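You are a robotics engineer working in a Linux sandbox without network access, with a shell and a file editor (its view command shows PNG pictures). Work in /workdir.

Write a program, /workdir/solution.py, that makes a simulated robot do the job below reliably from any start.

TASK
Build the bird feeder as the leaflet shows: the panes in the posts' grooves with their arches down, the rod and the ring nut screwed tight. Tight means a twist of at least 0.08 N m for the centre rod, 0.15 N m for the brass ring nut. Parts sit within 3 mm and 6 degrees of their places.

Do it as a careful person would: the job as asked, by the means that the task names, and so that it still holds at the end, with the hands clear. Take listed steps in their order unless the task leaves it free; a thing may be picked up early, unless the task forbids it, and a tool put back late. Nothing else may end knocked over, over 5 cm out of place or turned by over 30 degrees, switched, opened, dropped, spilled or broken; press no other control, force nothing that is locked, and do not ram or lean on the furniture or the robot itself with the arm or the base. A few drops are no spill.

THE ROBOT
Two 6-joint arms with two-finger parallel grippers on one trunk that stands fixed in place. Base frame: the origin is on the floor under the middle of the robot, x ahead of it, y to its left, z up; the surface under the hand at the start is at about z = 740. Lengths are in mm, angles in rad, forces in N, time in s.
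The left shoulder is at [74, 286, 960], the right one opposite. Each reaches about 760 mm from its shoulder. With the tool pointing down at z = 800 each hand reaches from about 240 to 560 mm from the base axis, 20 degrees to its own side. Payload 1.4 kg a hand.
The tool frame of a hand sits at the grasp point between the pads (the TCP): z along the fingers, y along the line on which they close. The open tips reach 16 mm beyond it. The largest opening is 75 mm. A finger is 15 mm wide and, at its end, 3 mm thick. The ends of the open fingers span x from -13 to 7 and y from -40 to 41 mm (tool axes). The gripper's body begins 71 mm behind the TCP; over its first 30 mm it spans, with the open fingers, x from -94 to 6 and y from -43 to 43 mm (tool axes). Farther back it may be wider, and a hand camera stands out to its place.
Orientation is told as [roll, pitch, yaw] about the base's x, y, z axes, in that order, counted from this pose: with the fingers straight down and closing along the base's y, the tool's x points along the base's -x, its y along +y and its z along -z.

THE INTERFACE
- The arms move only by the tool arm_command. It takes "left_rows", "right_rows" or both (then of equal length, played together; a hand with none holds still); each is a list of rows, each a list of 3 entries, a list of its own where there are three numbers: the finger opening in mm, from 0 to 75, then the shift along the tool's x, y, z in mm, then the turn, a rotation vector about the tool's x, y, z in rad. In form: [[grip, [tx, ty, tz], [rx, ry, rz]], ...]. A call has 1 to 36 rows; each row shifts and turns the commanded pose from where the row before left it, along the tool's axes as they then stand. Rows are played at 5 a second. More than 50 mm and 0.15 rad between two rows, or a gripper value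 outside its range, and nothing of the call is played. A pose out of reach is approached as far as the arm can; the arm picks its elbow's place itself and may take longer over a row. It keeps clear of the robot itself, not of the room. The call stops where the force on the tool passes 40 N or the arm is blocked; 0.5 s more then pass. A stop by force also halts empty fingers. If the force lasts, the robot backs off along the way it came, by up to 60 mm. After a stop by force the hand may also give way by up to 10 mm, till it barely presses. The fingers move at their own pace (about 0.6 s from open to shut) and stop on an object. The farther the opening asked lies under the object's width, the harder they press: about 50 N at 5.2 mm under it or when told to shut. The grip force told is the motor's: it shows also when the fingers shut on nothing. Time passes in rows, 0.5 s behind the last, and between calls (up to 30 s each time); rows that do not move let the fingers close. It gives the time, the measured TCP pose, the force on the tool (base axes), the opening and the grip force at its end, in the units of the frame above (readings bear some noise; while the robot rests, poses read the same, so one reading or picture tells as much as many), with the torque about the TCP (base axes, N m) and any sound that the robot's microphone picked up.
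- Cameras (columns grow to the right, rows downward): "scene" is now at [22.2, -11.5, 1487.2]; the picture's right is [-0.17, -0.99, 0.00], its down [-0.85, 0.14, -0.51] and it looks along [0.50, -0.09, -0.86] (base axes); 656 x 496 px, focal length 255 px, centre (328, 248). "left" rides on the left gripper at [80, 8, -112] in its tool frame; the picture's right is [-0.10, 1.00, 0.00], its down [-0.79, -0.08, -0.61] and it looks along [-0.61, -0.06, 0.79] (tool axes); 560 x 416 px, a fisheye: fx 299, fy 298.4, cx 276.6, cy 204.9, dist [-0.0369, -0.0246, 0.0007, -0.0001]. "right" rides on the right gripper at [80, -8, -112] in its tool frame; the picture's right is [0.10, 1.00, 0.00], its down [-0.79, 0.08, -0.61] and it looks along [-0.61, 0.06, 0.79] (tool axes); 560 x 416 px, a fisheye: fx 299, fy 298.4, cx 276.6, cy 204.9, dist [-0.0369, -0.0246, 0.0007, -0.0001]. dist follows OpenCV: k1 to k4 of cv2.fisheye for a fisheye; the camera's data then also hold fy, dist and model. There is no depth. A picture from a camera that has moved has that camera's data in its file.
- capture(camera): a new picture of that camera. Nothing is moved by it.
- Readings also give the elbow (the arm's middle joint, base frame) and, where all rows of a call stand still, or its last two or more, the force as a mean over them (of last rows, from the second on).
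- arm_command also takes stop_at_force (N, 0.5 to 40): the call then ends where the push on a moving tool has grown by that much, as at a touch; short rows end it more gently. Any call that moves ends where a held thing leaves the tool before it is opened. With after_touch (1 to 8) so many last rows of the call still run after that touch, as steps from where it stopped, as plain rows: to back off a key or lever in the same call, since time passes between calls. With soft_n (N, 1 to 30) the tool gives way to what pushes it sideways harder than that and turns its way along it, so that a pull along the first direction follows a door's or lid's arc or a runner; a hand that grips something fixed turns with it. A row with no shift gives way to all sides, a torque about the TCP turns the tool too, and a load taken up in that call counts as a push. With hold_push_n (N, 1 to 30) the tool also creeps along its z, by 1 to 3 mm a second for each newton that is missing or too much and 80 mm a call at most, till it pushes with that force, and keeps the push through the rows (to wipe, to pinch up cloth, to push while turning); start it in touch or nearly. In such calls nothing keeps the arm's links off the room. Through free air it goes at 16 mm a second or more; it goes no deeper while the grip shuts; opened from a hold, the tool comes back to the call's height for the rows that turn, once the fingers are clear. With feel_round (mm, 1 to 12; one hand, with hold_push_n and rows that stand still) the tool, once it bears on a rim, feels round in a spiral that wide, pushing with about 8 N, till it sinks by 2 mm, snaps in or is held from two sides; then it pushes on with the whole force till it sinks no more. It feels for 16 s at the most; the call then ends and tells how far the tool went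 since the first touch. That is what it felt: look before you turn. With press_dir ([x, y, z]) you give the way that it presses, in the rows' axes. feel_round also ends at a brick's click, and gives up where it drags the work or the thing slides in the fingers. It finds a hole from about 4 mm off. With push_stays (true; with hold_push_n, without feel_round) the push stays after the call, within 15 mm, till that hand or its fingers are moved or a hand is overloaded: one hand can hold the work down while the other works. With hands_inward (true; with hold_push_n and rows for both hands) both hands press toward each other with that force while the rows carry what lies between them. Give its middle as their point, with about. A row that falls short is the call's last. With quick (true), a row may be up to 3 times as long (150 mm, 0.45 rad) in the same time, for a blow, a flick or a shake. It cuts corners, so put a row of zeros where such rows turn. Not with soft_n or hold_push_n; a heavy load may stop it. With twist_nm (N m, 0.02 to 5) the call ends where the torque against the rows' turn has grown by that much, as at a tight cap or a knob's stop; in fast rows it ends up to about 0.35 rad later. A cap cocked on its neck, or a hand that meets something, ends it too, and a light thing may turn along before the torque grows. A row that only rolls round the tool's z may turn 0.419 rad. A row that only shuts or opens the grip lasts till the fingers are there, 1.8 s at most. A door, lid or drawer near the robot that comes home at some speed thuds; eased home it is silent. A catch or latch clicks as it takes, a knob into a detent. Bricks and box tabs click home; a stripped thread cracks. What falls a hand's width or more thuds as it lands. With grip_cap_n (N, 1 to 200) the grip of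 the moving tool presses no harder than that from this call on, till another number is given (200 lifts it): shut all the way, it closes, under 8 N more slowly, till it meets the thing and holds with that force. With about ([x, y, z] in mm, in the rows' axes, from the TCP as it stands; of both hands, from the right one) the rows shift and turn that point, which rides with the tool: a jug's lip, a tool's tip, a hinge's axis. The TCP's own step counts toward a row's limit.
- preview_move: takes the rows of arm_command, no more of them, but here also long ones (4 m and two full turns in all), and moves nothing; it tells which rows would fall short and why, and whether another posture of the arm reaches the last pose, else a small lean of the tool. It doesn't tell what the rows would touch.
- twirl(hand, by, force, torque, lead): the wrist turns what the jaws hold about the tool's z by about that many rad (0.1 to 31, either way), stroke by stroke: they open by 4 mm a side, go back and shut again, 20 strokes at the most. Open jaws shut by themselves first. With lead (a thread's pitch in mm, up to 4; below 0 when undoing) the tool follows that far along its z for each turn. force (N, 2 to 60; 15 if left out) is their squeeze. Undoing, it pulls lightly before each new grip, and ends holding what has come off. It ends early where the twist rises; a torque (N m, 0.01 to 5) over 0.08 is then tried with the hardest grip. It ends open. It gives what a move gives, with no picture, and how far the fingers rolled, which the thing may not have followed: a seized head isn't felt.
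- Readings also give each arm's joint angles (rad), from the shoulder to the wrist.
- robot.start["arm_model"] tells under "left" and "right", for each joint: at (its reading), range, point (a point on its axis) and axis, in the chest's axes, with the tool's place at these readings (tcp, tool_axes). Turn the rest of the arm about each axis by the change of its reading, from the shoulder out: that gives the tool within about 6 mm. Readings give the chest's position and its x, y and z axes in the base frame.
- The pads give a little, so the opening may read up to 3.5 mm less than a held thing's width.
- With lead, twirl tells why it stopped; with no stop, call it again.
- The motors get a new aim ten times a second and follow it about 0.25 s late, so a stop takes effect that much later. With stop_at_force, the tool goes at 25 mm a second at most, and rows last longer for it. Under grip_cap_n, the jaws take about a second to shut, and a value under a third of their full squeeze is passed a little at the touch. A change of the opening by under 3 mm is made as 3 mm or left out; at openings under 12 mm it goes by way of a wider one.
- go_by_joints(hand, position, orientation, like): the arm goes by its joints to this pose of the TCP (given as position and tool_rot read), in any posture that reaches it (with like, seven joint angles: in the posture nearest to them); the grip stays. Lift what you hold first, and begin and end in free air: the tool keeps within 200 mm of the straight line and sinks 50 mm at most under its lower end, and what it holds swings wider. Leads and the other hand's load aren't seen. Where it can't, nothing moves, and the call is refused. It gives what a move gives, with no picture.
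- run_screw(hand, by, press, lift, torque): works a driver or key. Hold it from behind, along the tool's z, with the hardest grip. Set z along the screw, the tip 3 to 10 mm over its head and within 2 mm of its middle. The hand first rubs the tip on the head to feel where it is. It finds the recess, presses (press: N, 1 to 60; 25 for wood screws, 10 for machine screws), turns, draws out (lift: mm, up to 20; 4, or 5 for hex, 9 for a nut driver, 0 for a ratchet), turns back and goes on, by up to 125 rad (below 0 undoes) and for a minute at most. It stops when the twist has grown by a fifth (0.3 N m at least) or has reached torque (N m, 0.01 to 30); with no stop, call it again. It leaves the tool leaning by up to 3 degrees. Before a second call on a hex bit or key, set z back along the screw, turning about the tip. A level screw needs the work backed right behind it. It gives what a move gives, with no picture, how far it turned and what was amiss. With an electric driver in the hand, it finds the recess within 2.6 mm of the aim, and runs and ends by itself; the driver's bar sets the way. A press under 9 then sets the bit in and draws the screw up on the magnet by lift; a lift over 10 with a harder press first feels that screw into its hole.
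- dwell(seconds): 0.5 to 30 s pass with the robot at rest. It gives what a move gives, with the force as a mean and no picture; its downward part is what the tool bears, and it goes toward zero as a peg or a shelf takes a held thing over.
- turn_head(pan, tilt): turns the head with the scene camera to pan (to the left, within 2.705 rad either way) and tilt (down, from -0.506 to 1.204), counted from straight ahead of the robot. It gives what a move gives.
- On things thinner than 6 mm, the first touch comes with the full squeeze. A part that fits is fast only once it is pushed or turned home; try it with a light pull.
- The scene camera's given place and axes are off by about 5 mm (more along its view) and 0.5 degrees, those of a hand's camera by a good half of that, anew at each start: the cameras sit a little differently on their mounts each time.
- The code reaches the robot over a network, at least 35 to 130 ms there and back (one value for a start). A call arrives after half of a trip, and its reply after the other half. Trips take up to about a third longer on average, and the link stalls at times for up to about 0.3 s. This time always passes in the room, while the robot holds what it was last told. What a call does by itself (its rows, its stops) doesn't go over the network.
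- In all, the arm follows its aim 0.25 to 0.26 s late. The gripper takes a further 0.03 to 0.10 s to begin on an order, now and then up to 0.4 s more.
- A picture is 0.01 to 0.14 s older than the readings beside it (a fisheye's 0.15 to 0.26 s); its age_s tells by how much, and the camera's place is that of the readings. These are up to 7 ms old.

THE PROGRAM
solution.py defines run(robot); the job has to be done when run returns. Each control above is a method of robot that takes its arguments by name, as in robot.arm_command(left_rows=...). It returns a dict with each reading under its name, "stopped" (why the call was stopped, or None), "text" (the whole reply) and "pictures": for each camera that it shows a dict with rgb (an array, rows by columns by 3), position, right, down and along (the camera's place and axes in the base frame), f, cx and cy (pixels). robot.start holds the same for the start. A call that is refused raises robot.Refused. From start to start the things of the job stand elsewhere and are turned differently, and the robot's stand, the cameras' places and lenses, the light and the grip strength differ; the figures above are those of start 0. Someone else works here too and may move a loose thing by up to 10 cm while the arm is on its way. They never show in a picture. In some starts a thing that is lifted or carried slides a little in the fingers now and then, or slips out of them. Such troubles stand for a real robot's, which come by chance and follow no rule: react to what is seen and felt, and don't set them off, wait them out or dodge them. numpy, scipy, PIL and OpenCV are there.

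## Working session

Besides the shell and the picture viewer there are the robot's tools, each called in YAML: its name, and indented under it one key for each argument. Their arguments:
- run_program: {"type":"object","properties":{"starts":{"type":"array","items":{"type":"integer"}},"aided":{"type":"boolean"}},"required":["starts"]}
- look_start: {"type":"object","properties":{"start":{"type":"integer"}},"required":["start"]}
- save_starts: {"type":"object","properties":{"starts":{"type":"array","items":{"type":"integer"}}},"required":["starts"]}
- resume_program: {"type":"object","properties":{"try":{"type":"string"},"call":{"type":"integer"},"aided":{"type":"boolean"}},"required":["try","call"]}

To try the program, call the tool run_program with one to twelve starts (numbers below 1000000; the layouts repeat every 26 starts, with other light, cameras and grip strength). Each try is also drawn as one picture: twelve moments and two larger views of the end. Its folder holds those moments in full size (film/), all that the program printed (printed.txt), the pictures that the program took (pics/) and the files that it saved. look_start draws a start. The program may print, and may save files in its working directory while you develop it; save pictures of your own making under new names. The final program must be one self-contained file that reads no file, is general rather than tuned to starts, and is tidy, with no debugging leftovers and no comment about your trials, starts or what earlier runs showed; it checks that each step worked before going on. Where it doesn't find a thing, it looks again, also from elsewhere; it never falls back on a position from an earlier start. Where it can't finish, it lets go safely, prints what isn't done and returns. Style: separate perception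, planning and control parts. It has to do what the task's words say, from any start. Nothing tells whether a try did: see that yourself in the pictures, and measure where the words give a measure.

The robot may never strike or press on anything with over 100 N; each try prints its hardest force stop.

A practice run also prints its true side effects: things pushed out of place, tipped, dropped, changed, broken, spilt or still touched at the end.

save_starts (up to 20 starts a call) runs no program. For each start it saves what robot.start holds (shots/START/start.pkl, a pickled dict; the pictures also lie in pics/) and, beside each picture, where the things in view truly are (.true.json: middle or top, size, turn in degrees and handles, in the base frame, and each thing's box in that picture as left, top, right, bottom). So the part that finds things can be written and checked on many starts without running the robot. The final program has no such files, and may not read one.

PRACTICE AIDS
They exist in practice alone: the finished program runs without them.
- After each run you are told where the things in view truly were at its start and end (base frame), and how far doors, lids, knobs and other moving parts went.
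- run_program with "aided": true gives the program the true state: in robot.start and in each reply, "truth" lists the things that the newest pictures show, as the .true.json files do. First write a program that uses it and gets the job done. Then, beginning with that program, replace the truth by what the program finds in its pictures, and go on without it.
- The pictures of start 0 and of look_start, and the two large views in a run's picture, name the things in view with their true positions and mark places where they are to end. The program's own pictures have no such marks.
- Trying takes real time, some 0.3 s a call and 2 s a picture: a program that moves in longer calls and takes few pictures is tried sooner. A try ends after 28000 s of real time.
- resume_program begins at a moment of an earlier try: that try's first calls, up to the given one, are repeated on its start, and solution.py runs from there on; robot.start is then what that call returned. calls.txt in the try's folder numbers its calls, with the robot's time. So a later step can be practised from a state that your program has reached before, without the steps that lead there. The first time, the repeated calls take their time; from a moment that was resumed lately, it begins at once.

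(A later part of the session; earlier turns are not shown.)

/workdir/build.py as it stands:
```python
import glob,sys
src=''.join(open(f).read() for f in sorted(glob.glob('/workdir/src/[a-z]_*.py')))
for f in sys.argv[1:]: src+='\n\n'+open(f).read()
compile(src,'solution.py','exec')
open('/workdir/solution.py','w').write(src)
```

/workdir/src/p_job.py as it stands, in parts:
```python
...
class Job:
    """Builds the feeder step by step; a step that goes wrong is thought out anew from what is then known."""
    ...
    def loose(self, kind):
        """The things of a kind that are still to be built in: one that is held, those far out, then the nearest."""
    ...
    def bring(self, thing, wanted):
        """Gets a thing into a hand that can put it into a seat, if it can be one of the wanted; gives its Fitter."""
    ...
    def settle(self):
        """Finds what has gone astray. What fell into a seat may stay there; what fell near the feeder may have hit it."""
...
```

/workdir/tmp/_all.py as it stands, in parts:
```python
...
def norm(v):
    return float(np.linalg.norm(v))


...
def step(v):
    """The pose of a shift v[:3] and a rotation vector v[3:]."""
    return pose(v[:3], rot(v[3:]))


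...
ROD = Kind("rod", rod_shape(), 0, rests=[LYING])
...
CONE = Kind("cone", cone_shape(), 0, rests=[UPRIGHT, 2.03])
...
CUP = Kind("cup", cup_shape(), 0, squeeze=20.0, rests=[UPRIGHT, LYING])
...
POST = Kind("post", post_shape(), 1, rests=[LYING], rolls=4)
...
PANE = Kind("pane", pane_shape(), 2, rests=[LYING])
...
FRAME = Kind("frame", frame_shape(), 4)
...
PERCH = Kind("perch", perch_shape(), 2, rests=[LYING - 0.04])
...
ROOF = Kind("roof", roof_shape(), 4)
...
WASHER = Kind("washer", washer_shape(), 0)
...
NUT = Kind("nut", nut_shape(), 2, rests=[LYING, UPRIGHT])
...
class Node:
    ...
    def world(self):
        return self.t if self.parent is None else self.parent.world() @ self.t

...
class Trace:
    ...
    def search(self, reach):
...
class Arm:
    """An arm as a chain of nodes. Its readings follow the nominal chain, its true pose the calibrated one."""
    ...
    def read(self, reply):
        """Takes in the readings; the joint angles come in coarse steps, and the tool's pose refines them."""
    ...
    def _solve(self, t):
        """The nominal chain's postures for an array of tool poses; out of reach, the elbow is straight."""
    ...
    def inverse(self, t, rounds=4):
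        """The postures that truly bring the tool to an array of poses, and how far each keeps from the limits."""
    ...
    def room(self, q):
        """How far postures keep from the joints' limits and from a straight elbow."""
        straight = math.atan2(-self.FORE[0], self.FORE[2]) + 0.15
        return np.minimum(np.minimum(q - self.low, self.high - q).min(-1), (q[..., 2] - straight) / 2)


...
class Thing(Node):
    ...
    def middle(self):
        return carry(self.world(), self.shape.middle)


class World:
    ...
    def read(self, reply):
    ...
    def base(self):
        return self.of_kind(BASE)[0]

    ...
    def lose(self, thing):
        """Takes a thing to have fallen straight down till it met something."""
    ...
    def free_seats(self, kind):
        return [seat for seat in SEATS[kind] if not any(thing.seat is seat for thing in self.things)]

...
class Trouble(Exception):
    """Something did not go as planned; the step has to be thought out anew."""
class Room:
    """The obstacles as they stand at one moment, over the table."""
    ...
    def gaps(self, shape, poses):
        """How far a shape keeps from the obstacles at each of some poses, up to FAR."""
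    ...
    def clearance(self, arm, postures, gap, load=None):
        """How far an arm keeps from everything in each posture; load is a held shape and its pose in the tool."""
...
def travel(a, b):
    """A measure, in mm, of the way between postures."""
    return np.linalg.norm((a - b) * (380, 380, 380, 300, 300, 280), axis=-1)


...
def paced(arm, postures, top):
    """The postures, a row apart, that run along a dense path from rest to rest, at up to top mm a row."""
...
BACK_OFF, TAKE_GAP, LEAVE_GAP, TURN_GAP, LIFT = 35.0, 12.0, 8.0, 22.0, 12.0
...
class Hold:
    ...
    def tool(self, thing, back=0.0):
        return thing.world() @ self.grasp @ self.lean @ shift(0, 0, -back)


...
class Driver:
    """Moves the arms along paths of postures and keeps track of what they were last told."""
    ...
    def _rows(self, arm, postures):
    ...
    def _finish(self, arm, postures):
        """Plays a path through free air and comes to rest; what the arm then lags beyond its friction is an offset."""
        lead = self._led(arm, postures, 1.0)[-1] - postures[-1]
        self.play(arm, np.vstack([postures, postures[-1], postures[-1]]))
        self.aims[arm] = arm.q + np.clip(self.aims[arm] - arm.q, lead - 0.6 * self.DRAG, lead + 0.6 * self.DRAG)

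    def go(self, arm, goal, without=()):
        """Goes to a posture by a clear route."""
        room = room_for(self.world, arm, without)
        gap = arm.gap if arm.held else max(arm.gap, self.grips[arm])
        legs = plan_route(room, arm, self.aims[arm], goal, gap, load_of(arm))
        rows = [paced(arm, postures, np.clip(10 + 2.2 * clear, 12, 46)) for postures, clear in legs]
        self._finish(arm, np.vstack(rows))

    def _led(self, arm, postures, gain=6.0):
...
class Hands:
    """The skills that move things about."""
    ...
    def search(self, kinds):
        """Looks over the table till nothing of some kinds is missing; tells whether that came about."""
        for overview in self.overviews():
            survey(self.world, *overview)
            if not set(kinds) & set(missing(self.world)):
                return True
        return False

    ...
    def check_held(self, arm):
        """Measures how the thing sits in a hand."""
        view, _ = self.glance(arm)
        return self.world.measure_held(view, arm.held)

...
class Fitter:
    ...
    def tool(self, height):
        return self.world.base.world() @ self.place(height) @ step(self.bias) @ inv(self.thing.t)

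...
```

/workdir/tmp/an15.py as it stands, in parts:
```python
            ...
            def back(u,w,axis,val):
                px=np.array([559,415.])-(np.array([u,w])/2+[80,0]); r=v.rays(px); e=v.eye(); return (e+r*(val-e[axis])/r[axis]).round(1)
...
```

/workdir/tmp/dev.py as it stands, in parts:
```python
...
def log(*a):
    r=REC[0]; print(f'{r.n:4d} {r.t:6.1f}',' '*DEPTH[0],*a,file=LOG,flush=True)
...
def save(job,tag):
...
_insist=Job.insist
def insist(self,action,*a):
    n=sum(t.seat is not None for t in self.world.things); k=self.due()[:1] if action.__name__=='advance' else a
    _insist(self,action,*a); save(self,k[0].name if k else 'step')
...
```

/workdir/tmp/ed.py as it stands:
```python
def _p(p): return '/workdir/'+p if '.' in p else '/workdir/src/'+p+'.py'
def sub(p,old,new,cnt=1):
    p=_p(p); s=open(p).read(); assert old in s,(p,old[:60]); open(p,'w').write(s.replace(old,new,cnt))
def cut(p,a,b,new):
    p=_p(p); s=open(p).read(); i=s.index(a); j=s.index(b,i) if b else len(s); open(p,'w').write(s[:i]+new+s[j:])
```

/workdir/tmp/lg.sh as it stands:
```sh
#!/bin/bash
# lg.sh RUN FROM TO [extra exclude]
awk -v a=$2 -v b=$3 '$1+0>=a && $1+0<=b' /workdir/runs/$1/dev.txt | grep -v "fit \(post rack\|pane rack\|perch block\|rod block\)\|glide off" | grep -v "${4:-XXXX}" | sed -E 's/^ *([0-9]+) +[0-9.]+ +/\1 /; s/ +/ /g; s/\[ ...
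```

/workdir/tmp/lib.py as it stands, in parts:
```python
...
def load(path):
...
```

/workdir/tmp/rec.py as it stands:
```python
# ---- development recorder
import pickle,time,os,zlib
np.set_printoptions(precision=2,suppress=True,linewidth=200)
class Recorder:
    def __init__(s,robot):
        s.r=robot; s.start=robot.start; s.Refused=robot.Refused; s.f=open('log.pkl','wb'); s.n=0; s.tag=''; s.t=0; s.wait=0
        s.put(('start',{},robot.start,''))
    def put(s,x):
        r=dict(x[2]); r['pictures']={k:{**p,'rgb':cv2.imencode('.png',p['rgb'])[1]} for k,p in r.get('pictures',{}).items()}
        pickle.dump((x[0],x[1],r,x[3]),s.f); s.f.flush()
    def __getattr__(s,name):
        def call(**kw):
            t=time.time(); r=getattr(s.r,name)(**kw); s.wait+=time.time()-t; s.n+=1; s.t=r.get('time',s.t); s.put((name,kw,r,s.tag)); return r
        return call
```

```bash
cd /workdir; cat src/e_arm.py src/c_robot.py
```

```text
# ======================================================================================================================
# Perception: the arms, and the joint estimate of their errors and of the things' places
# ======================================================================================================================

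class Arm:
    """An arm as a chain of nodes. Its readings follow the nominal chain, its true pose the calibrated one."""

    OFFSET, RISE, UPPER, FORE, WRIST, TOOL = 20.0, 41.0, 264.0, vec(-60, 0, 245), 74.0, vec(43.9, 0, 166.4)
    STIFFNESS = vec(80, 80, 80, 11, 10, 10)
    MOST_BEND = 2.7

    def __init__(self, name, start):
        model = start["arm_model"][name]
        self.name, self.side = name, 1 if name == "left" else -1
        self.real = [i for i, (low, high) in enumerate(model["range"]) if high > low]
        self.low, self.high = np.array(model["range"])[self.real].T
        self.high[2] = self.MOST_BEND
        self.foot = np.add(model["point"][0], start["chest position"])
        self.axes = np.array([-self.side * Z, Y, Y, Y, -self.side * X, Y])
        flange = turn(X * self.side * PI / 2) @ pose(self.TOOL)
        self.nominal = [pose(self.foot), shift(self.OFFSET, 0, self.RISE), pose(Z * self.UPPER), pose(self.FORE),
                        pose(Z * self.WRIST), pose(), flange]
        limbs = {1: limb_shape(((0, 0, 0), (0, 0, self.UPPER + 20), 42)),
                 2: limb_shape(((-55, 0, -10), self.FORE, 36)),
                 3: limb_shape(((0, -36, 0), (0, 36, 0), 32), ((-92, 0, self.WRIST), (-30, 0, self.WRIST), 30),
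                               ((-30, 0, 0), (-55, 0, 50), 26))}
        self.links, self.joints, parent = [], [], None
        for i in range(6):
            self.links.append(Node(self.nominal[i], parent))
            parent = Node(pose(), self.links[-1], limbs.get(i), "arm")
            self.joints.append(parent)
        self.tool = Node(flange, parent, gripper_shape(), "gripper")
        self.fingers = [Node(pose(), self.tool, finger_shape(side), "finger") for side in (1, -1)]
        self.case = Node(pose(), self.tool, camera_shape(self.side), "camera")
        self.body = [self.joints[i] for i in limbs] + [self.tool, self.case] + self.fingers
        self.q, self.gap, self.held, self.pinch = np.zeros(6), 0.0, None, 0.0
        self.read(start)
        self.camera = Node(inv(self.reading) @ camera_pose(start["pictures"][name]), self.tool)

    def read(self, reply):
        """Takes in the readings; the joint angles come in coarse steps, and the tool's pose refines them."""
        q = np.array(reply[self.name + "_joint angles"])[self.real]
        t, jacobian = self.forward(q, nominal=True), self.jacobian(q)
        told = Rotation.from_euler("xyz", reply[self.name + "_tool_rot"]).as_matrix() @ TOOL_DOWN
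        misfit = np.r_[reply[self.name + "_position"] - t[:3, 3], rotvec(told @ t[:3, :3].T)]
        weighted = jacobian.T * vec(1e-4, 1e-4, 1e-4, 1, 1, 1)
        self.q = q + np.linalg.solve(weighted @ jacobian + np.eye(6), weighted @ misfit)
        self.gap = float(reply[self.name + "_finger_gap"])
        self.reading = self.forward(self.q, nominal=True)
        for joint, axis, angle in zip(self.joints, self.axes, self.q):
            joint.t = turn(axis * angle)
        for finger, side in zip(self.fingers, (1, -1)):
            finger.t = shift(0, side * self.gap / 2, 0)

    def frames(self, q, nominal=False):
        """The six joints' frames and the tool's, for any array of postures."""
        q = np.asarray(q, float)
        links = self.nominal if nominal else [node.t for node in self.links + [self.tool]]
        frames, t = [], np.eye(4)
        for i, axis in enumerate(self.axes):
            k = np.zeros((4, 4))
            k[:3, :3] = cross(axis, np.eye(3)).T
            angle = q[..., i, None, None]
            t = t @ links[i] @ (np.eye(4) + np.sin(angle) * k + (1 - np.cos(angle)) * (k @ k))
            frames.append(t)
        return frames + [t @ links[6]]

    def forward(self, q, nominal=False):
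        return self.frames(q, nominal)[6]

    def jacobian(self, q):
        """How the TCP shifts and the tool turns, in the base's axes, for each joint."""
        frames = self.frames(q)
        axes = np.array([t[:3, :3] @ axis for t, axis in zip(frames, self.axes)])
        return np.vstack([cross(axes, frames[6][:3, 3] - np.array(frames)[:6, :3, 3]).T, axes.T])

    def _solve(self, t):
        """The nominal chain's postures for an array of tool poses; out of reach, the elbow is straight."""
        wrist = t[..., :3, 3] - t[..., :3, :3] @ self.TOOL - self.foot
        yaw = np.arctan2(wrist[..., 1], wrist[..., 0])
        c, s = np.cos(yaw)[..., None], np.sin(yaw)[..., None]
        ahead, aside, up = c * t[..., 0, :3] + s * t[..., 1, :3], c * t[..., 1, :3] - s * t[..., 0, :3], t[..., 2, :3]
        swing = np.arccos(np.clip(-self.side * aside[..., 2], -1, 1))
        pitch = (np.arctan2(ahead[..., 2], up[..., 2]) + PI / 2) % (2 * PI) - PI / 2
        c, s = np.cos(pitch), np.sin(pitch)
        roll = np.arctan2(-(ahead[..., 0] * s + up[..., 0] * c) * np.cos(swing)
                          - self.side * aside[..., 0] * np.sin(swing), ahead[..., 0] * c - up[..., 0] * s)
        u = np.hypot(wrist[..., 0], wrist[..., 1]) - self.OFFSET - self.WRIST * s
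        v = wrist[..., 2] - self.RISE - self.WRIST * c
        fore = norm(self.FORE)
        bend = np.arccos(np.clip((u * u + v * v - self.UPPER ** 2 - fore ** 2) / (2 * self.UPPER * fore), -1, 1))
        shoulder = np.arctan2(u, v) - np.arctan2(fore * np.sin(bend), self.UPPER + fore * np.cos(bend))
        elbow = bend + math.atan2(-self.FORE[0], self.FORE[2])
        return np.stack([-self.side * yaw, shoulder, elbow, pitch - shoulder - elbow, swing, roll], -1)

    def inverse(self, t, rounds=4):
        """The postures that truly bring the tool to an array of poses, and how far each keeps from the limits."""
        t = np.asarray(t, float)
        aim = t
        for _ in range(rounds):
            q = self._solve(aim)
            error = inv_all(self.forward(q)) @ t
            aim = self.forward(q, nominal=True) @ error
        q = self._solve(aim)
        return q, self.room(q)

    def room(self, q):
        """How far postures keep from the joints' limits and from a straight elbow."""
        straight = math.atan2(-self.FORE[0], self.FORE[2]) + 0.15
        return np.minimum(np.minimum(q - self.low, self.high - q).min(-1), (q[..., 2] - straight) / 2)


class Estimate:
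    """The covariance of the errors of all uncertain nodes: links, camera mounts and things."""

    def __init__(self):
        self.slots, self.covariance = {}, np.zeros((0, 0))

    def doubt(self, node, spread, afresh=False, axes=None):
        """Adds uncertainty to a node: a spread along and round its own axes, or those of a pose in its frame."""
        if node not in self.slots:
            self.slots[node] = slice(len(self.covariance), len(self.covariance) + 6)
            self.covariance = np.pad(self.covariance, (0, 6))
        slot = self.slots[node]
        if afresh:
            self.covariance[slot] = self.covariance[:, slot] = 0
        root = (np.eye(6) if axes is None else adjoint(axes)) * spread
        self.covariance[slot, slot] += root @ root.T

    def fade(self, node, mean, keep, spread):
        """Lets a node's error, which is drawn anew from place to place, relax toward its mean."""
        slot = self.slots[node]
        node.t = between(mean, node.t, keep)
        self.covariance[slot] *= keep
        self.covariance[:, slot] *= keep
        self.doubt(node, np.multiply(spread, math.sqrt(1 - keep ** 2)))

    def _columns(self, node, reference):
        """How the errors move a node, in its own axes, as seen from a reference (None for the room)."""
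        back, columns = inv(node.world()), np.zeros((6, len(self.covariance)))
        for sign, link in ((1, node), (-1, reference)):
            while link is not None:
                if link in self.slots:
                    columns[:, self.slots[link]] += sign * adjoint(back @ link.world())
                link = link.parent
        return columns

    def spread(self, node, reference=None):
        columns = self._columns(node, reference)
        return columns @ self.covariance @ columns.T

    def learn(self, node, reference, before, change, after):
        """Takes in that a node's pose, seen from a reference, went from a covariance to another by some change."""
        goal = relative(node, reference) @ step(change)
        columns = self._columns(node, reference)
        gain = self.covariance @ columns.T @ np.linalg.inv(before)
        errors = gain @ change
        goal = goal @ step(columns @ errors - change)
        for _ in range(2):
            for each, slot in self.slots.items():
                each.t = each.t @ step(errors[slot])
            errors = gain @ offset(relative(node, reference), goal)
        self.covariance -= gain @ (before - after) @ gain.T
        self.covariance = (self.covariance + self.covariance.T) / 2

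    def tell(self, node, reference, t, spread):
        """Takes in that a node has pose t in a reference's frame, with a spread along and round its own axes."""
        before = self.spread(node, reference) + 1e-9 * np.eye(6)
        gain = before @ np.linalg.inv(before + np.diag(np.square(spread)))
        self.learn(node, reference, before, gain @ offset(relative(node, reference), t), before - gain @ before)

    def rehang(self, node, parent):
        """Hangs a node on another parent, where it is now."""
        slot, columns = self.slots[node], self._columns(node, parent)
        rows = columns @ self.covariance
        self.covariance[slot], self.covariance[:, slot] = rows, rows.T
        self.covariance[slot, slot] = rows @ columns.T
        node.t, node.parent = relative(node, parent), parent


FINGERTIP = ((-4.5, 0, 16), (7, 0, 16))


def finger_shape(side):
    """A finger, with its pad in the plane y = 0."""
    s = Shape("dark")
    sections = [(16, -4.5, 2.5), (-14.5, -29, 6.7), (-51.6, -58, 22.2), (-62, -90, 22.5)]
    for grain, pair in zip((4, 8, 12), zip(sections, sections[1:])):
        s.grain = grain
        s.solid([(x, side * y, z) for z, back, thick in pair for x in (back, 7) for y in (0, thick)])
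    outer = [(7, side * 1.6, 14), (7, side * 6.7, -14.5), (7, side * 22.2, -51.6)]
    inner = [(-4.5, 0, 16), (-26.4, side * 0.4, -10), (-40, side * 0.7, -30)]
    for a, b in zip(outer, outer[1:]):
        s.line(a, b, X, side * Y + 0.2 * Z, SKIN, 3)
    for a, b in zip(inner, inner[1:]):
        s.line(a, b, -side * Y, Z - X, SKIN, 3)
    return s.done()


def gripper_shape():
    s = Shape("dark", 11)
    s.box((-94, -43, -98), (7, 43, -62))
    s.grain = 18
    s.cone(shift(-44, 0, 0), -200, 30, -98, 30, None)
    return s.done()


def camera_shape(side):
    """A hand camera's case and bracket, in the tool's frame."""
    s = Shape("dark", 10)
    case = pose((82, side * 8, -114.5), rot(Y * -0.66))
    s.solid(carry(case, list(itertools.product((-12, 12), (-12, 12), (-22, 0)))))
    s.solid([(x, y + dy, z + dz) for x, y, z in ((-16, 0, -124), (85, side * 8, -124))
             for dy in (-6, 6) for dz in (-6, 6)])
    return s.done()


def limb_shape(*rods):
    """A link of an arm, made of round rods, each given by its two ends and its radius."""
    s = Shape("dark", 26)
    for a, b, radius in rods:
        s.cone(pose(a, rotation_onto(Z, vec(*b) - a)), 0, radius, norm(vec(*b) - a), radius, None)
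    return s.done()


def plate_shape():
    """The plate that the arms stand on, with their feet."""
    s = Shape("dark")
    s.box((-200, -440, 787), (172, 440, 860))
    for side in (-1, 1):
        s.cone(shift(60, side * 300, 0), 857, 50, 900, 50, None)
    return s.done()
```

```bash
cd /workdir/tmp; cat > z5.py <<'EOF'
import pickle,sys,numpy as np
np.set_printoptions(precision=3,suppress=True,linewidth=200)
def calls(run):
    f=open(f'/workdir/runs/{run}/log.pkl','rb'); out=[]
    while True:
        try: x=pickle.load(f); x[2].pop('pictures',None); out.append(x)
        except EOFError: return out
if __name__=='__main__':
    c=calls(sys.argv[1]); side=sys.argv[2]
    for n in map(int,sys.argv[3:]):
        name,kw,r,_=c[n]; rows=kw.get(side+'_rows',[])
        print(n,name,len(rows),np.array(r.get(side+'_joint angles',[])),r.get(side+'_position'),'|',[l[:260] for l in r['text'].splitlines() if not l.startswith(('left_','right_','time','chest','head'))][:3])
    m=c[0][2]['arm_model'][side]; print(np.array(m['range']).T)
EOF
python3 z5.py 028_start14 right 373 375 376 377 564 565 566 567 568 569 570 571 572 573
```

```text
373 capture 0 [] None | ['taken']
375 arm_command 0 [ 0.995  0.929  0.     1.075  0.763  1.227 -0.75 ] [329.6, 165.9, 834.7] | ['left hand out of reach, approached as far as the arm can: row 7 (row 7: the arm would meet the other arm; short by 13.0 mm and 0.052 rad)', "left joints allow a turn about the tool's z of: [3.142, -1.396]"]
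376 arm_command 34 [ 0.995  0.927  0.     1.075  0.766  1.227 -0.75 ] [329.2, 164.9, 834.5] | ['right hand out of reach, approached as far as the arm can: row 1 (row 1: the arm would meet the other arm; short by 7.0 mm and 0.0 rad)', "right joints allow a turn about the tool's z of: [2.793, 0.0]"]
377 arm_command 0 [ 0.995  0.927  0.     1.075  0.766  1.227 -0.75 ] [329.2, 164.9, 834.5] | ['left hand out of reach, approached as far as the arm can: row 1 (row 1: the arm would meet the other arm; short by 9.0 mm and 0.035 rad)', "left joints allow a turn about the tool's z of: [3.142, -1.396]"]
564 arm_command 6 [0.012 0.269 0.    1.885 0.887 1.829 1.621] [415.1, -295.5, 885.5] | ["right joints allow a turn about the tool's z of: [0.349, -3.84]"]
565 capture 0 [] None | ['taken']
566 arm_command 36 [ 0.864  0.888  0.     0.424  1.304  1.384 -0.667] [406.6, 112.0, 1020.0] | ["right joints allow a turn about the tool's z of: [0.175, -1.396]"]
567 capture 0 [] None | ['taken']
568 arm_command 0 [ 0.864  0.899  0.     0.428  1.314  1.384 -0.668] [404.5, 110.5, 1012.3] | ["left joints allow a turn about the tool's z of: [0.873, -0.524]"]
569 capture 0 [] None | ['taken']
570 arm_command 2 [ 0.864  0.902  0.     0.45   1.323  1.382 -0.67 ] [401.9, 107.2, 1002.8] | ["right joints allow a turn about the tool's z of: [0.0, -1.396]"]
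571 arm_command 0 [ 0.864  0.902  0.     0.45   1.323  1.382 -0.67 ] [401.8, 107.3, 1003.1] | ["left joints allow a turn about the tool's z of: [2.094, -2.094]"]
572 arm_command 14 [ 0.864  0.862  0.     0.442  1.333  1.381 -0.67 ] [399.2, 104.6, 1024.9] | ['right hand out of reach, approached as far as the arm can: row 2 (row 2: joint 4 at its end (1 is at the shoulder); short by 12.0 mm and 0.0 rad)', "right joints allow a turn about the tool's z of: [0.0, -1.396]"]
573 arm_command 10 [ 0.141  0.251  0.     1.583  1.084  0.665 -1.382] [418.0, -144.0, 1002.5] | ["right joints allow a turn about the tool's z of: [3.665, -0.524]"]
[[-2.583 -1.536  0.     0.035 -1.536  0.035 -2.059]
 [ 3.019  2.059  0.     3.054  1.536  3.107  2.059]]
```

```bash
cd /workdir/tmp; cat cp.py | head -30; cat > z6.py <<'EOF'
from z5 import *
import glob
src=''.join(open(f).read() for f in sorted(glob.glob('/workdir/src/[a-z]_*.py'))); exec(src)
import cv2
def start_of(run):
    x=pickle.load(open(f'/workdir/runs/{run}/log.pkl','rb'))[2]
    for p in x['pictures'].values(): p['rgb']=cv2.imdecode(p['rgb'],1)
    return x
run='028_start14'; c=calls(run); s=start_of(run); L,R=Arm('left',s),Arm('right',s)
R.read(c[564][2]); t=R.reading.copy()
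for row in c[566][1]['right_rows']:
    t=t@step(np.r_[row[1],row[2]]); q=R._solve(t); print(q,t[:3,3].round(),R.room(q).round(3))
print(c[566][2]['text'])
L.read(c[375][2]); R.read(c[375][2]); print(L.q,R.q,Room(R.body).clearance(L,L.q[None],75))
EOF
OMP_NUM_THREADS=1 python3 z6.py
```

```text
from lib import *
import lib,_all
def restore(path):
    class U(pickle.Unpickler):
        def persistent_load(s,k):
            if k[0]=='robot': return None
            if k[0]=='cls': return getattr(_all,k[1])
            o=getattr(_all,k[0])
            return o if len(k)==1 else o.shape if k[1]=='shape' else SEATS[o][k[1]]
    return U(open('/workdir/runs/'+path,'rb')).load()
def views(run,cp,first,pick):
    """yield (call, world, view) for chosen calls with the checkpoint's estimate; first = call number of log entry 0"""
    W=restore(f'{run}/cp{cp:04d}.pkl').world
    for i,(n,kw,r,tag) in enumerate(load(run)):
        if 'left_position' in r: W.read(r)
        if n=='capture' and i+first in pick: yield i+first,W,W.view(kw['camera'],r['pictures'][kw['camera']])
def zoom(view,things,W,point,half=60,scale=5,marks=True):
    c=view.project(point); x0,y0=np.clip(np.rint(c-half).astype(int),0,view.size-2*half)
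    im=cv2.resize(view.rgb[y0:y0+2*half,x0:x0+2*half,::-1].astype(np.uint8),None,fx=scale,fy=scale,interpolation=cv2.INTER_CUBIC)
    for t in things:
        for u in Trace(view,t,W.blinds()).pixels: cv2.circle(im,tuple(np.rint(((u-(x0,y0)+.5)*scale-.5)*16).astype(int)),16,(0,255,0),-1,cv2.LINE_AA,4)
    return np.ascontiguousarray(im[::-1,::-1])
[0.013 0.26  1.863 0.917 1.829 1.621] [ 415. -296.  894.] 0.438
[0.013 0.251 1.84  0.948 1.829 1.621] [ 415. -296.  902.] 0.438
[0.012 0.248 1.805 0.987 1.829 1.621] [ 417. -296.  911.] 0.439
[0.012 0.241 1.729 1.069 1.829 1.62 ] [ 419. -296.  932.] 0.439
[0.011 0.231 1.625 1.183 1.829 1.62 ] [ 420. -296.  961.] 0.353
[0.011 0.224 1.551 1.264 1.829 1.619] [ 418. -296.  982.] 0.272
[0.011 0.22  1.517 1.302 1.829 1.619] [ 417. -296.  992.] 0.234
[0.021 0.228 1.504 1.304 1.823 1.591] [ 418. -292.  993.] 0.232
[0.043 0.245 1.476 1.309 1.811 1.531] [ 420. -281.  994.] 0.227
[0.077 0.271 1.434 1.317 1.793 1.44 ] [ 424. -266.  996.] 0.219
[0.115 0.3   1.388 1.325 1.772 1.339] [ 426. -249.  999.] 0.211
[0.152 0.328 1.341 1.334 1.752 1.238] [ 428. -233. 1001.] 0.202
[0.189 0.356 1.295 1.342 1.732 1.138] [ 430. -216. 1003.] 0.193
[0.227 0.385 1.249 1.351 1.712 1.037] [ 431. -200. 1005.] 0.185
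[0.264 0.413 1.203 1.359 1.692 0.937] [ 431. -184. 1007.] 0.176
[0.301 0.441 1.157 1.368 1.672 0.837] [ 430. -169. 1008.] 0.168
[0.338 0.469 1.111 1.376 1.652 0.737] [ 430. -153. 1009.] 0.159
[0.375 0.498 1.065 1.385 1.632 0.638] [ 429. -138. 1010.] 0.151
[0.412 0.526 1.019 1.393 1.612 0.538] [ 427. -122. 1011.] 0.142
[0.449 0.554 0.973 1.402 1.592 0.439] [ 425. -107. 1012.] 0.134
[0.486 0.582 0.927 1.411 1.572 0.34 ] [ 423.  -92. 1012.] 0.125
[0.523 0.61  0.881 1.419 1.552 0.24 ] [ 421.  -76. 1012.] 0.117
[0.56  0.638 0.835 1.428 1.532 0.141] [ 418.  -61. 1012.] 0.108
[0.597 0.666 0.789 1.436 1.512 0.042] [ 415.  -45. 1012.] 0.1
[ 0.634  0.694  0.744  1.445  1.493 -0.057] [ 411.  -29. 1012.] 0.091
[ 0.67   0.722  0.698  1.453  1.473 -0.155] [ 406.  -13. 1011.] 0.083
[ 0.705  0.749  0.654  1.461  1.454 -0.249] [ 402.    2. 1011.] 0.075
[ 0.739  0.774  0.612  1.469  1.436 -0.339] [ 397.   17. 1010.] 0.067
[ 0.771  0.799  0.572  1.477  1.419 -0.426] [ 391.   32. 1009.] 0.059
[ 0.802  0.823  0.533  1.484  1.402 -0.509] [ 385.   46. 1009.] 0.052
[ 0.832  0.845  0.495  1.492  1.386 -0.589] [ 379.   60. 1008.] 0.044
[ 0.854  0.862  0.468  1.497  1.375 -0.647] [ 374.   70. 1007.] 0.039
[ 0.864  0.87   0.455  1.499  1.369 -0.674] [ 372.   75. 1007.] 0.032
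[ 0.864  0.879  0.469  1.477  1.369 -0.674] [ 375.   78. 1000.] 0.039
[ 0.864  0.879  0.469  1.477  1.369 -0.674] [ 375.   78. 1000.] 0.039
[ 0.864  0.879  0.469  1.477  1.369 -0.674] [ 375.   78. 1000.] 0.039
time: 1282.9
left_position: [213.3, 534.0, 1044.9]
left_tool_rot: [0.002, -0.239, 0.997]
left_force: [0.7, -0.1, 0.4]
left_mean force: [0.1, 0.48, 0.18]
left_moment: [-0.02, -0.02, 0.02]
left_finger_gap: 24.0
left_grip_force: 0.1
left_joint angles: [-0.99, 0.007, 0.0, 1.545, 1.353, 1.574, 0.007]
left_elbow: [71.9, 318.1, 1223.9]
right_position: [406.6, 112.0, 1020.0]
right_tool_rot: [-0.213, -0.517, 1.637]
right_force: [-4.6, -3.7, -4.9]
right_mean force: [-3.24, -3.63, -4.12]
right_moment: [0.65, -0.6, -0.02]
right_finger_gap: 1.8
right_grip_force: 54.4
right_joint angles: [0.864, 0.888, 0.0, 0.424, 1.304, 1.384, -0.667]
right_elbow: [206.1, -128.9, 1126.0]
right joints allow a turn about the tool's z of: [0.175, -1.396]
chest position: [0.0, -0.1, 960.1]
chest axes: [[1.0, 0.0, 0.0], [0.0, 1.0, 0.0], [0.0, 0.0, 1.0]]
head pan, tilt: [-0.002, 1.052]
[ 0.878 -0.501  2.226  1.03   2.13   0.707] [ 0.994  0.928  1.074  0.762  1.227 -0.75 ] [9.321]
```

```bash
cd /workdir/tmp; cat > z7.py <<'EOF'
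from z5 import *
import glob,os
rows=[]
for d in sorted(glob.glob('/workdir/runs/02[5678]_*')):
    run=os.path.basename(d)
    for n,(name,kw,r,_) in enumerate(calls(run)):
        for k,side in enumerate(('left','right')):
            if side+'_rows' in kw:
                q=np.array(r[side+'_joint angles'])[[0,1,3,4,5,6]]
                rows.append((run,n,k,q,np.array(r[side+'_moment']),np.array(r[side+'_force']),[l for l in r['text'].splitlines() if 'out of reach' in l or 'would meet' in l],r['stopped']))
pickle.dump(rows,open('rows.pkl','wb'))
Q=np.array([r[3] for r in rows]); M=np.array([np.linalg.norm(r[4]) for r in rows])
print(np.histogram(Q[:,3],np.arange(1.1,1.56,.05)))
for r in rows:
    if (r[3][3]>1.2 and np.linalg.norm(r[4])>.45): print(r[0],r[1],r[2],r[3],r[4],r[5])
print()
for r in rows:
    if r[6] or r[7]: print(r[0],r[1],r[3],(r[6] or [''])[0][60:170],(r[7] or '')[:70])
EOF
OMP_NUM_THREADS=1 python3 z7.py
```

```text
(array([1148, 1316,  449,  332, 1034,  676,  104,  244,  105]), array([1.1 , 1.15, 1.2 , 1.25, 1.3 , 1.35, 1.4 , 1.45, 1.5 , 1.55]))
025_start8 857 0 [ 0.967  0.443  1.326  1.325  1.52  -1.648] [0.03 0.01 0.45] [ 0.2 -1.5  0.1]
026_start16 884 0 [ 0.784  0.414  1.388  1.361  1.531 -1.234] [ 0.02 -0.04  0.46] [ 1.1 -1.   0.9]
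026_start17 907 0 [ 0.892  0.283  1.529  1.285  1.518 -1.534] [0.34 0.3  0.01] [ 2.4 -1.5  2.1]
026_start17 938 0 [ 0.894  0.291  1.532  1.276  1.517 -1.513] [0.31 0.35 0.2 ] [ 0.   2.4 -1. ]
026_start19 889 0 [0.799 0.735 0.845 1.513 1.623 0.737] [-0.4  -0.36  0.07] [-3.6  4.9 -0.2]
026_start19 984 0 [0.806 0.756 0.829 1.511 1.616 0.606] [-0.22 -0.41  0.14] [-3.9  4.2  0.6]
026_start28 1039 0 [ 0.901  0.463  1.3    1.354  1.525 -1.957] [0.2  0.12 0.4 ] [-0.5 -1.   0.3]
026_start28 1044 0 [ 0.901  0.469  1.288  1.367  1.52  -1.955] [0.36 0.26 0.56] [ 3.7 -6.1  2.4]
026_start28 1049 0 [ 0.901  0.469  1.292  1.365  1.518 -1.95 ] [0.27 0.22 0.47] [-0.1 -2.5  0.6]
026_start28 1055 0 [ 0.901  0.466  1.295  1.361  1.52  -1.958] [0.25 0.21 0.47] [ 1.1 -2.1  1.9]
026_start36 1087 1 [0.766 0.443 1.321 1.328 1.595 1.934] [-0.19  0.28  0.43] [5.  4.5 1.5]
026_start37 85 1 [1.117 1.051 0.476 1.508 2.166 1.368] [ 0.29 -0.38  0.02] [ 0.5 -0.9 -2. ]
028_start14 566 1 [ 0.864  0.888  0.424  1.304  1.384 -0.667] [ 0.65 -0.6  -0.02] [-4.6 -3.7 -4.9]
028_start14 570 1 [ 0.864  0.902  0.45   1.323  1.382 -0.67 ] [ 0.62 -0.48  0.02] [-1.  -1.8 -3.1]
028_start14 572 1 [ 0.864  0.862  0.442  1.333  1.381 -0.67 ] [ 0.65 -0.6   0.02] [ 0.9  1.7 -2. ]
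028_start5 103 1 [0.857 0.646 1.178 1.382 1.759 2.   ] [ 0.25 -0.4  -0.02] [-0.6 -0.5  2.7]

025_start1 329 [ 1.087  0.658  1.452  1.086  1.187 -1.752]  stopped in row 5 (right hand): the held thing left the tool; the comma
025_start10 368 [ 0.972 -0.78   2.29   0.916  1.965  0.332] w 18 (row 18: the arm would meet the other arm; short by 31.0 mm and 0.07 rad) 
025_start2 946 [-0.564  0.562  1.868  0.738  1.585 -0.34 ]  stopped in row 14 (right hand): the held thing left the tool; the comm
026_start14 30 [-0.164  0.401  2.238  0.562  1.613  1.082]  stopped in row 9 (left hand): the held thing left the tool; the comman
026_start28 302 [ 1.328 -0.117  1.991  1.11   2.07   1.227] w 23 (row 23: the arm would meet the other arm; short by 12.0 mm and 0.07 rad) 
026_start29 765 [ 0.728  0.22   1.367  1.063  1.122 -0.74 ]  stopped in row 6 (left hand): the held thing left the tool; the comman
026_start36 240 [ 0.833 -0.298  1.906  1.08   2.414  1.293] ow 16 (row 16: the arm would meet the other arm; short by 15.0 mm and 0.017 rad) 
026_start36 711 [ 1.148  0.712  1.185  0.988  1.841 -0.339] w 25 (row 25: the arm would meet the other arm; short by 4.0 mm and 0.0 rad) 
026_start37 667 [-0.209  0.586  1.84   0.332  1.25  -0.742]  stopped in row 4 (right hand): the held thing left the tool; the comma
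026_start38 36 [ 0.674  0.738  1.407  0.422  1.538 -1.318]  stopped in row 11 (left hand): the held thing left the tool; the comma
027_start1 155 [-0.197  0.627  1.312  0.709  1.538  0.871]  stopped in row 7 (left hand): the held thing left the tool; the comman
027_start3 75 [ 0.571  0.421  1.805  0.89   1.569 -1.827]  stopped in row 10 (left hand): the held thing left the tool; the comma
027_start5 134 [1.665 0.239 1.833 1.398 2.271 1.599] ow 14 (row 14: the arm would meet the robot's body; short by 8.0 mm and 0.122 rad) 
027_start5 135 [1.641 0.246 1.827 1.393 2.264 1.597] ow 2 (row 2: the arm would meet the robot's body; short by 13.0 mm and 0.07 rad) 
028_start14 90 [ 0.852 -0.244  2.217  1.148  2.297  1.707] w 10 (row 10: the arm would meet the other arm; short by 13.0 mm and 0.035 rad) 
028_start14 91 [ 0.991  0.796  0.901  1.215  1.47  -0.538] ow 1 (row 1: the arm would meet the other arm; short by 9.0 mm and 0.035 rad) 
028_start14 375 [ 0.878 -0.501  2.225  1.03   2.131  0.707] w 7 (row 7: the arm would meet the other arm; short by 13.0 mm and 0.052 rad) 
028_start14 376 [ 0.995  0.927  1.075  0.766  1.227 -0.75 ] ow 1 (row 1: the arm would meet the other arm; short by 7.0 mm and 0.0 rad) 
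028_start14 377 [ 0.878 -0.501  2.225  1.03   2.129  0.707] w 1 (row 1: the arm would meet the other arm; short by 9.0 mm and 0.035 rad) 
028_start14 572 [ 0.864  0.862  0.442  1.333  1.381 -0.67 ] ow 2 (row 2: joint 4 at its end (1 is at the shoulder); short by 12.0 mm and 0.0 rad) 
028_start14 617 [ 1.325 -0.26   2.035  1.049  2.386  0.998] w 4 (row 4: the arm would meet the other arm; short by 21.0 mm and 0.087 rad) 
028_start5 667 [ 0.003  0.131  1.813  0.517  1.173 -0.642]  stopped in row 8 (left hand): the held thing left the tool; the comman
```

```bash
cd /workdir/tmp; cat > z6b.py <<'EOF'
from z5 import *
import glob,cv2
src=''.join(open(f).read() for f in sorted(glob.glob('/workdir/src/[a-z]_*.py'))); exec(src)
def start_of(run):
    x=pickle.load(open(f'/workdir/runs/{run}/log.pkl','rb'))[2]
    for p in x['pictures'].values(): p['rgb']=cv2.imdecode(p['rgb'],1)
    return x
Room.FAR=80
names='upper fore wrist grip cam f f'.split()
for run,n in (('025_start10',368),('026_start28',302),('026_start36',240),('026_start36',711),('028_start14',90),('028_start14',375),('028_start14',617)):
    c=calls(run); s=start_of(run); L,R=Arm('left',s),Arm('right',s)
    L.read(c[n][2]); R.read(c[n][2])
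    d=[(round(Room([b]).gaps(a.shape,a.world()[None])[0]),'L'+names[i],'R'+names[j]) for i,a in enumerate(L.body) for j,b in enumerate(R.body)]
    print(run,n,[k for k in c[n][1]],sorted(d)[:4],c[n][2]['text'].count('row'))
EOF
OMP_NUM_THREADS=1 python3 z6b.py; ./lg.sh 028_start14 84 93 fit;  ./lg.sh 026_start36 236 243 fit; ./lg.sh 026_start36 706 713 fit
```

```text
025_start10 368 ['left_rows'] [(18, 'Lgrip', 'Rfore'), (18, 'Lgrip', 'Rwrist'), (19, 'Lf', 'Rfore'), (20, 'Lf', 'Rwrist')] 2
026_start28 302 ['left_rows'] [(18, 'Lwrist', 'Rfore'), (35, 'Lwrist', 'Rupper'), (39, 'Lgrip', 'Rwrist'), (44, 'Lf', 'Rwrist')] 2
026_start36 240 ['right_rows'] [(2, 'Lwrist', 'Rf'), (6, 'Lfore', 'Rf'), (7, 'Lfore', 'Rgrip'), (10, 'Lwrist', 'Rgrip')] 2
026_start36 711 ['left_rows'] [(29, 'Lwrist', 'Rfore'), (32, 'Lf', 'Rgrip'), (34, 'Lf', 'Rf'), (36, 'Lf', 'Rgrip')] 2
028_start14 90 ['left_rows'] [(-6, 'Lgrip', 'Rgrip'), (0, 'Lwrist', 'Rgrip'), (1, 'Lf', 'Rgrip'), (7, 'Lf', 'Rf')] 2
028_start14 375 ['left_rows'] [(15, 'Lgrip', 'Rwrist'), (17, 'Lf', 'Rwrist'), (18, 'Lgrip', 'Rfore'), (19, 'Lf', 'Rfore')] 2
028_start14 617 ['left_rows'] [(6, 'Lf', 'Rgrip'), (6, 'Lf', 'Rwrist'), (7, 'Lf', 'Rgrip'), (7, 'Lgrip', 'Rwrist')] 2
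85 rival rod 8 [-0.36 -0.24 -2.56 -0 0 -0 ]
86 -> None h 13.3 err[0.64 -0.37][-4 2 0] bias[-1.8 -1.3 3.1]
86 probe 10.00
88 -> True h 6.6 err[0.96 -0.97][-3 1 2] bias[-1.8 -1.3 3.1]
88 descend 5.00
89 -> None h 6.0 err[0.94 -0.42][-2 1 0] bias[-2.4 -1.1 3.1]
89 start [0 0 31]
91 let_go right 14.00 12.00
92 grip (26.00) right tcp[338.2 71.6 916.8] gap25.9 F 0.0 M 0.03 -0.03 spring 0.05
93 tighten
237 approach
241 -> None h 42.9 err[0.56 -0.83][2 -7 -1] bias[0 0 0]
241 descend 27.50
242 -> None h 28.2 err[-0.54 -0.88][1 -7 -2] bias[0.3 0.5 0 ]
242 align 12.50 [0 0]
706 grip (0,200.00) right tcp[342.7 -320.6 757.3] gap10.4 F 56.9 M -0.01 -0.01 spring -0.01
708 approach
713 -> None h 42.2 err[-5.28 -1.26][12 8 -42] bias[0 0 0]
713 descend 28.50
```

```bash
cd /workdir/tmp; cat > z4.py <<'EOF'
from ed import *
sub('m_drive','''        """Goes to a posture by a clear route."""''','''        """Goes to a posture by a clear route; an arm that is stopped goes a little way back."""''')
sub('m_drive','''        rows = [paced(arm, postures, np.clip(10 + 2.2 * clear, 12, 46)) for postures, clear in legs]
        self._finish(arm, np.vstack(rows))
''','''        rows = np.vstack([paced(arm, postures, np.clip(10 + 2.2 * clear, 12, 46)) for postures, clear in legs])
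        try:
            self._finish(arm, rows)
        except Trouble:
            self.play(arm, rows[:travel(rows, arm.q).argmin()][::-1][:4])
            raise
''')
EOF
python3 z4.py
cat > x10.py <<'EOF'
# recovery drill: each part is dropped early in its carry, found, brought into a hand that could seat it, and put aside
DROP={'left':None,'armed':0,'rng':None}
_take=Hands.take
def take(self,hold,thing):
    _take(self,hold,thing); DROP['left']=None
    if DROP['armed'] and thing is DROP['thing']: DROP['left']=int(DROP['rng'].integers(2,14)); DROP['armed']-=1
Hands.take=take
_play=Driver.play
def play(self,arm,postures,**o):
    if not arm.held or DROP['left'] is None or o: return _play(self,arm,postures,**o)
    k=DROP['left']
    if len(postures)<=k: DROP['left']-=len(postures); return _play(self,arm,postures,**o)
    DROP['left']=None; th=arm.held; rows=self._rows(arm,postures[:k+3])[:36]
    for _,r in rows[max(len(rows)-3,0):]: r[0]=min(arm.gap+14,75)
    self.reply=self.robot.arm_command(**{arm.name+'_rows':[r for _,r in rows]}); self.world.read(self.reply); self.aims[arm]=arm.q.copy(); self.grips[arm]=rows[-1][1][0]
    if arm.held: self.world.lose(th)
    log('DROP',th.name,th.middle().round()); raise Trouble('injected drop')
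Driver.play=play
def cycle(job,kind,used):
    W=job.world; job.settle()
    if DROP['thing'] not in W.things:
        if DROP['thing'] is not None: job.hands.search([kind])
        DROP['thing']=[t for t in job.loose(kind) if t not in used][0]
    f=job.bring(DROP['thing'],W.free_seats(kind)[:1])
    job.driver.go(f.arm,f.arm.inverse(f.tool(kind.entry+LIFT))[0]); ok=job.hands.check_held(f.arm)
    if not ok: ok=job.hands.check_held(f.arm)
    return ok
def script(job,resumed):
    Job.TRIES=6; W=job.world
    if not resumed: job.insist(job.begin); job.insist(job.place_base)
    DROP['rng']=np.random.default_rng(int(W.base.t[0,3]*1000)%100000); used=[]; res=[]
    for kind in [PANE]*4+[POST,POST,PERCH,PERCH,FRAME,WASHER,NUT,CUP,CONE,ROOF,ROD]:
        DROP['armed'],DROP['thing']=1,None; n=REC[0].n; log('CYCLE',kind.name)
        try:
            for k in range(7):
                try: ok=cycle(job,kind,used); break
                except Trouble as e:
                    if k==6: raise
                    log('AGAIN',e)
            res.append(f'{kind.name}:ok{k}{"" if ok else "?"}@{n}')
        except Exception as e: log(traceback.format_exc()); res.append(f'{kind.name}:FAIL@{n}({e})')
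        used.append(DROP['thing']); DROP['armed']=0; DROP['left']=None; save(job,'cycle')
        try: _insist(job,job.empty_hands)
        except Exception as e: log(traceback.format_exc()); res.append('no put-down'); break
    print(' '.join(res))
EOF
cd ..; python3 build.py tmp/rec.py tmp/dev.py tmp/x10.py
```

```text
(no output)
```

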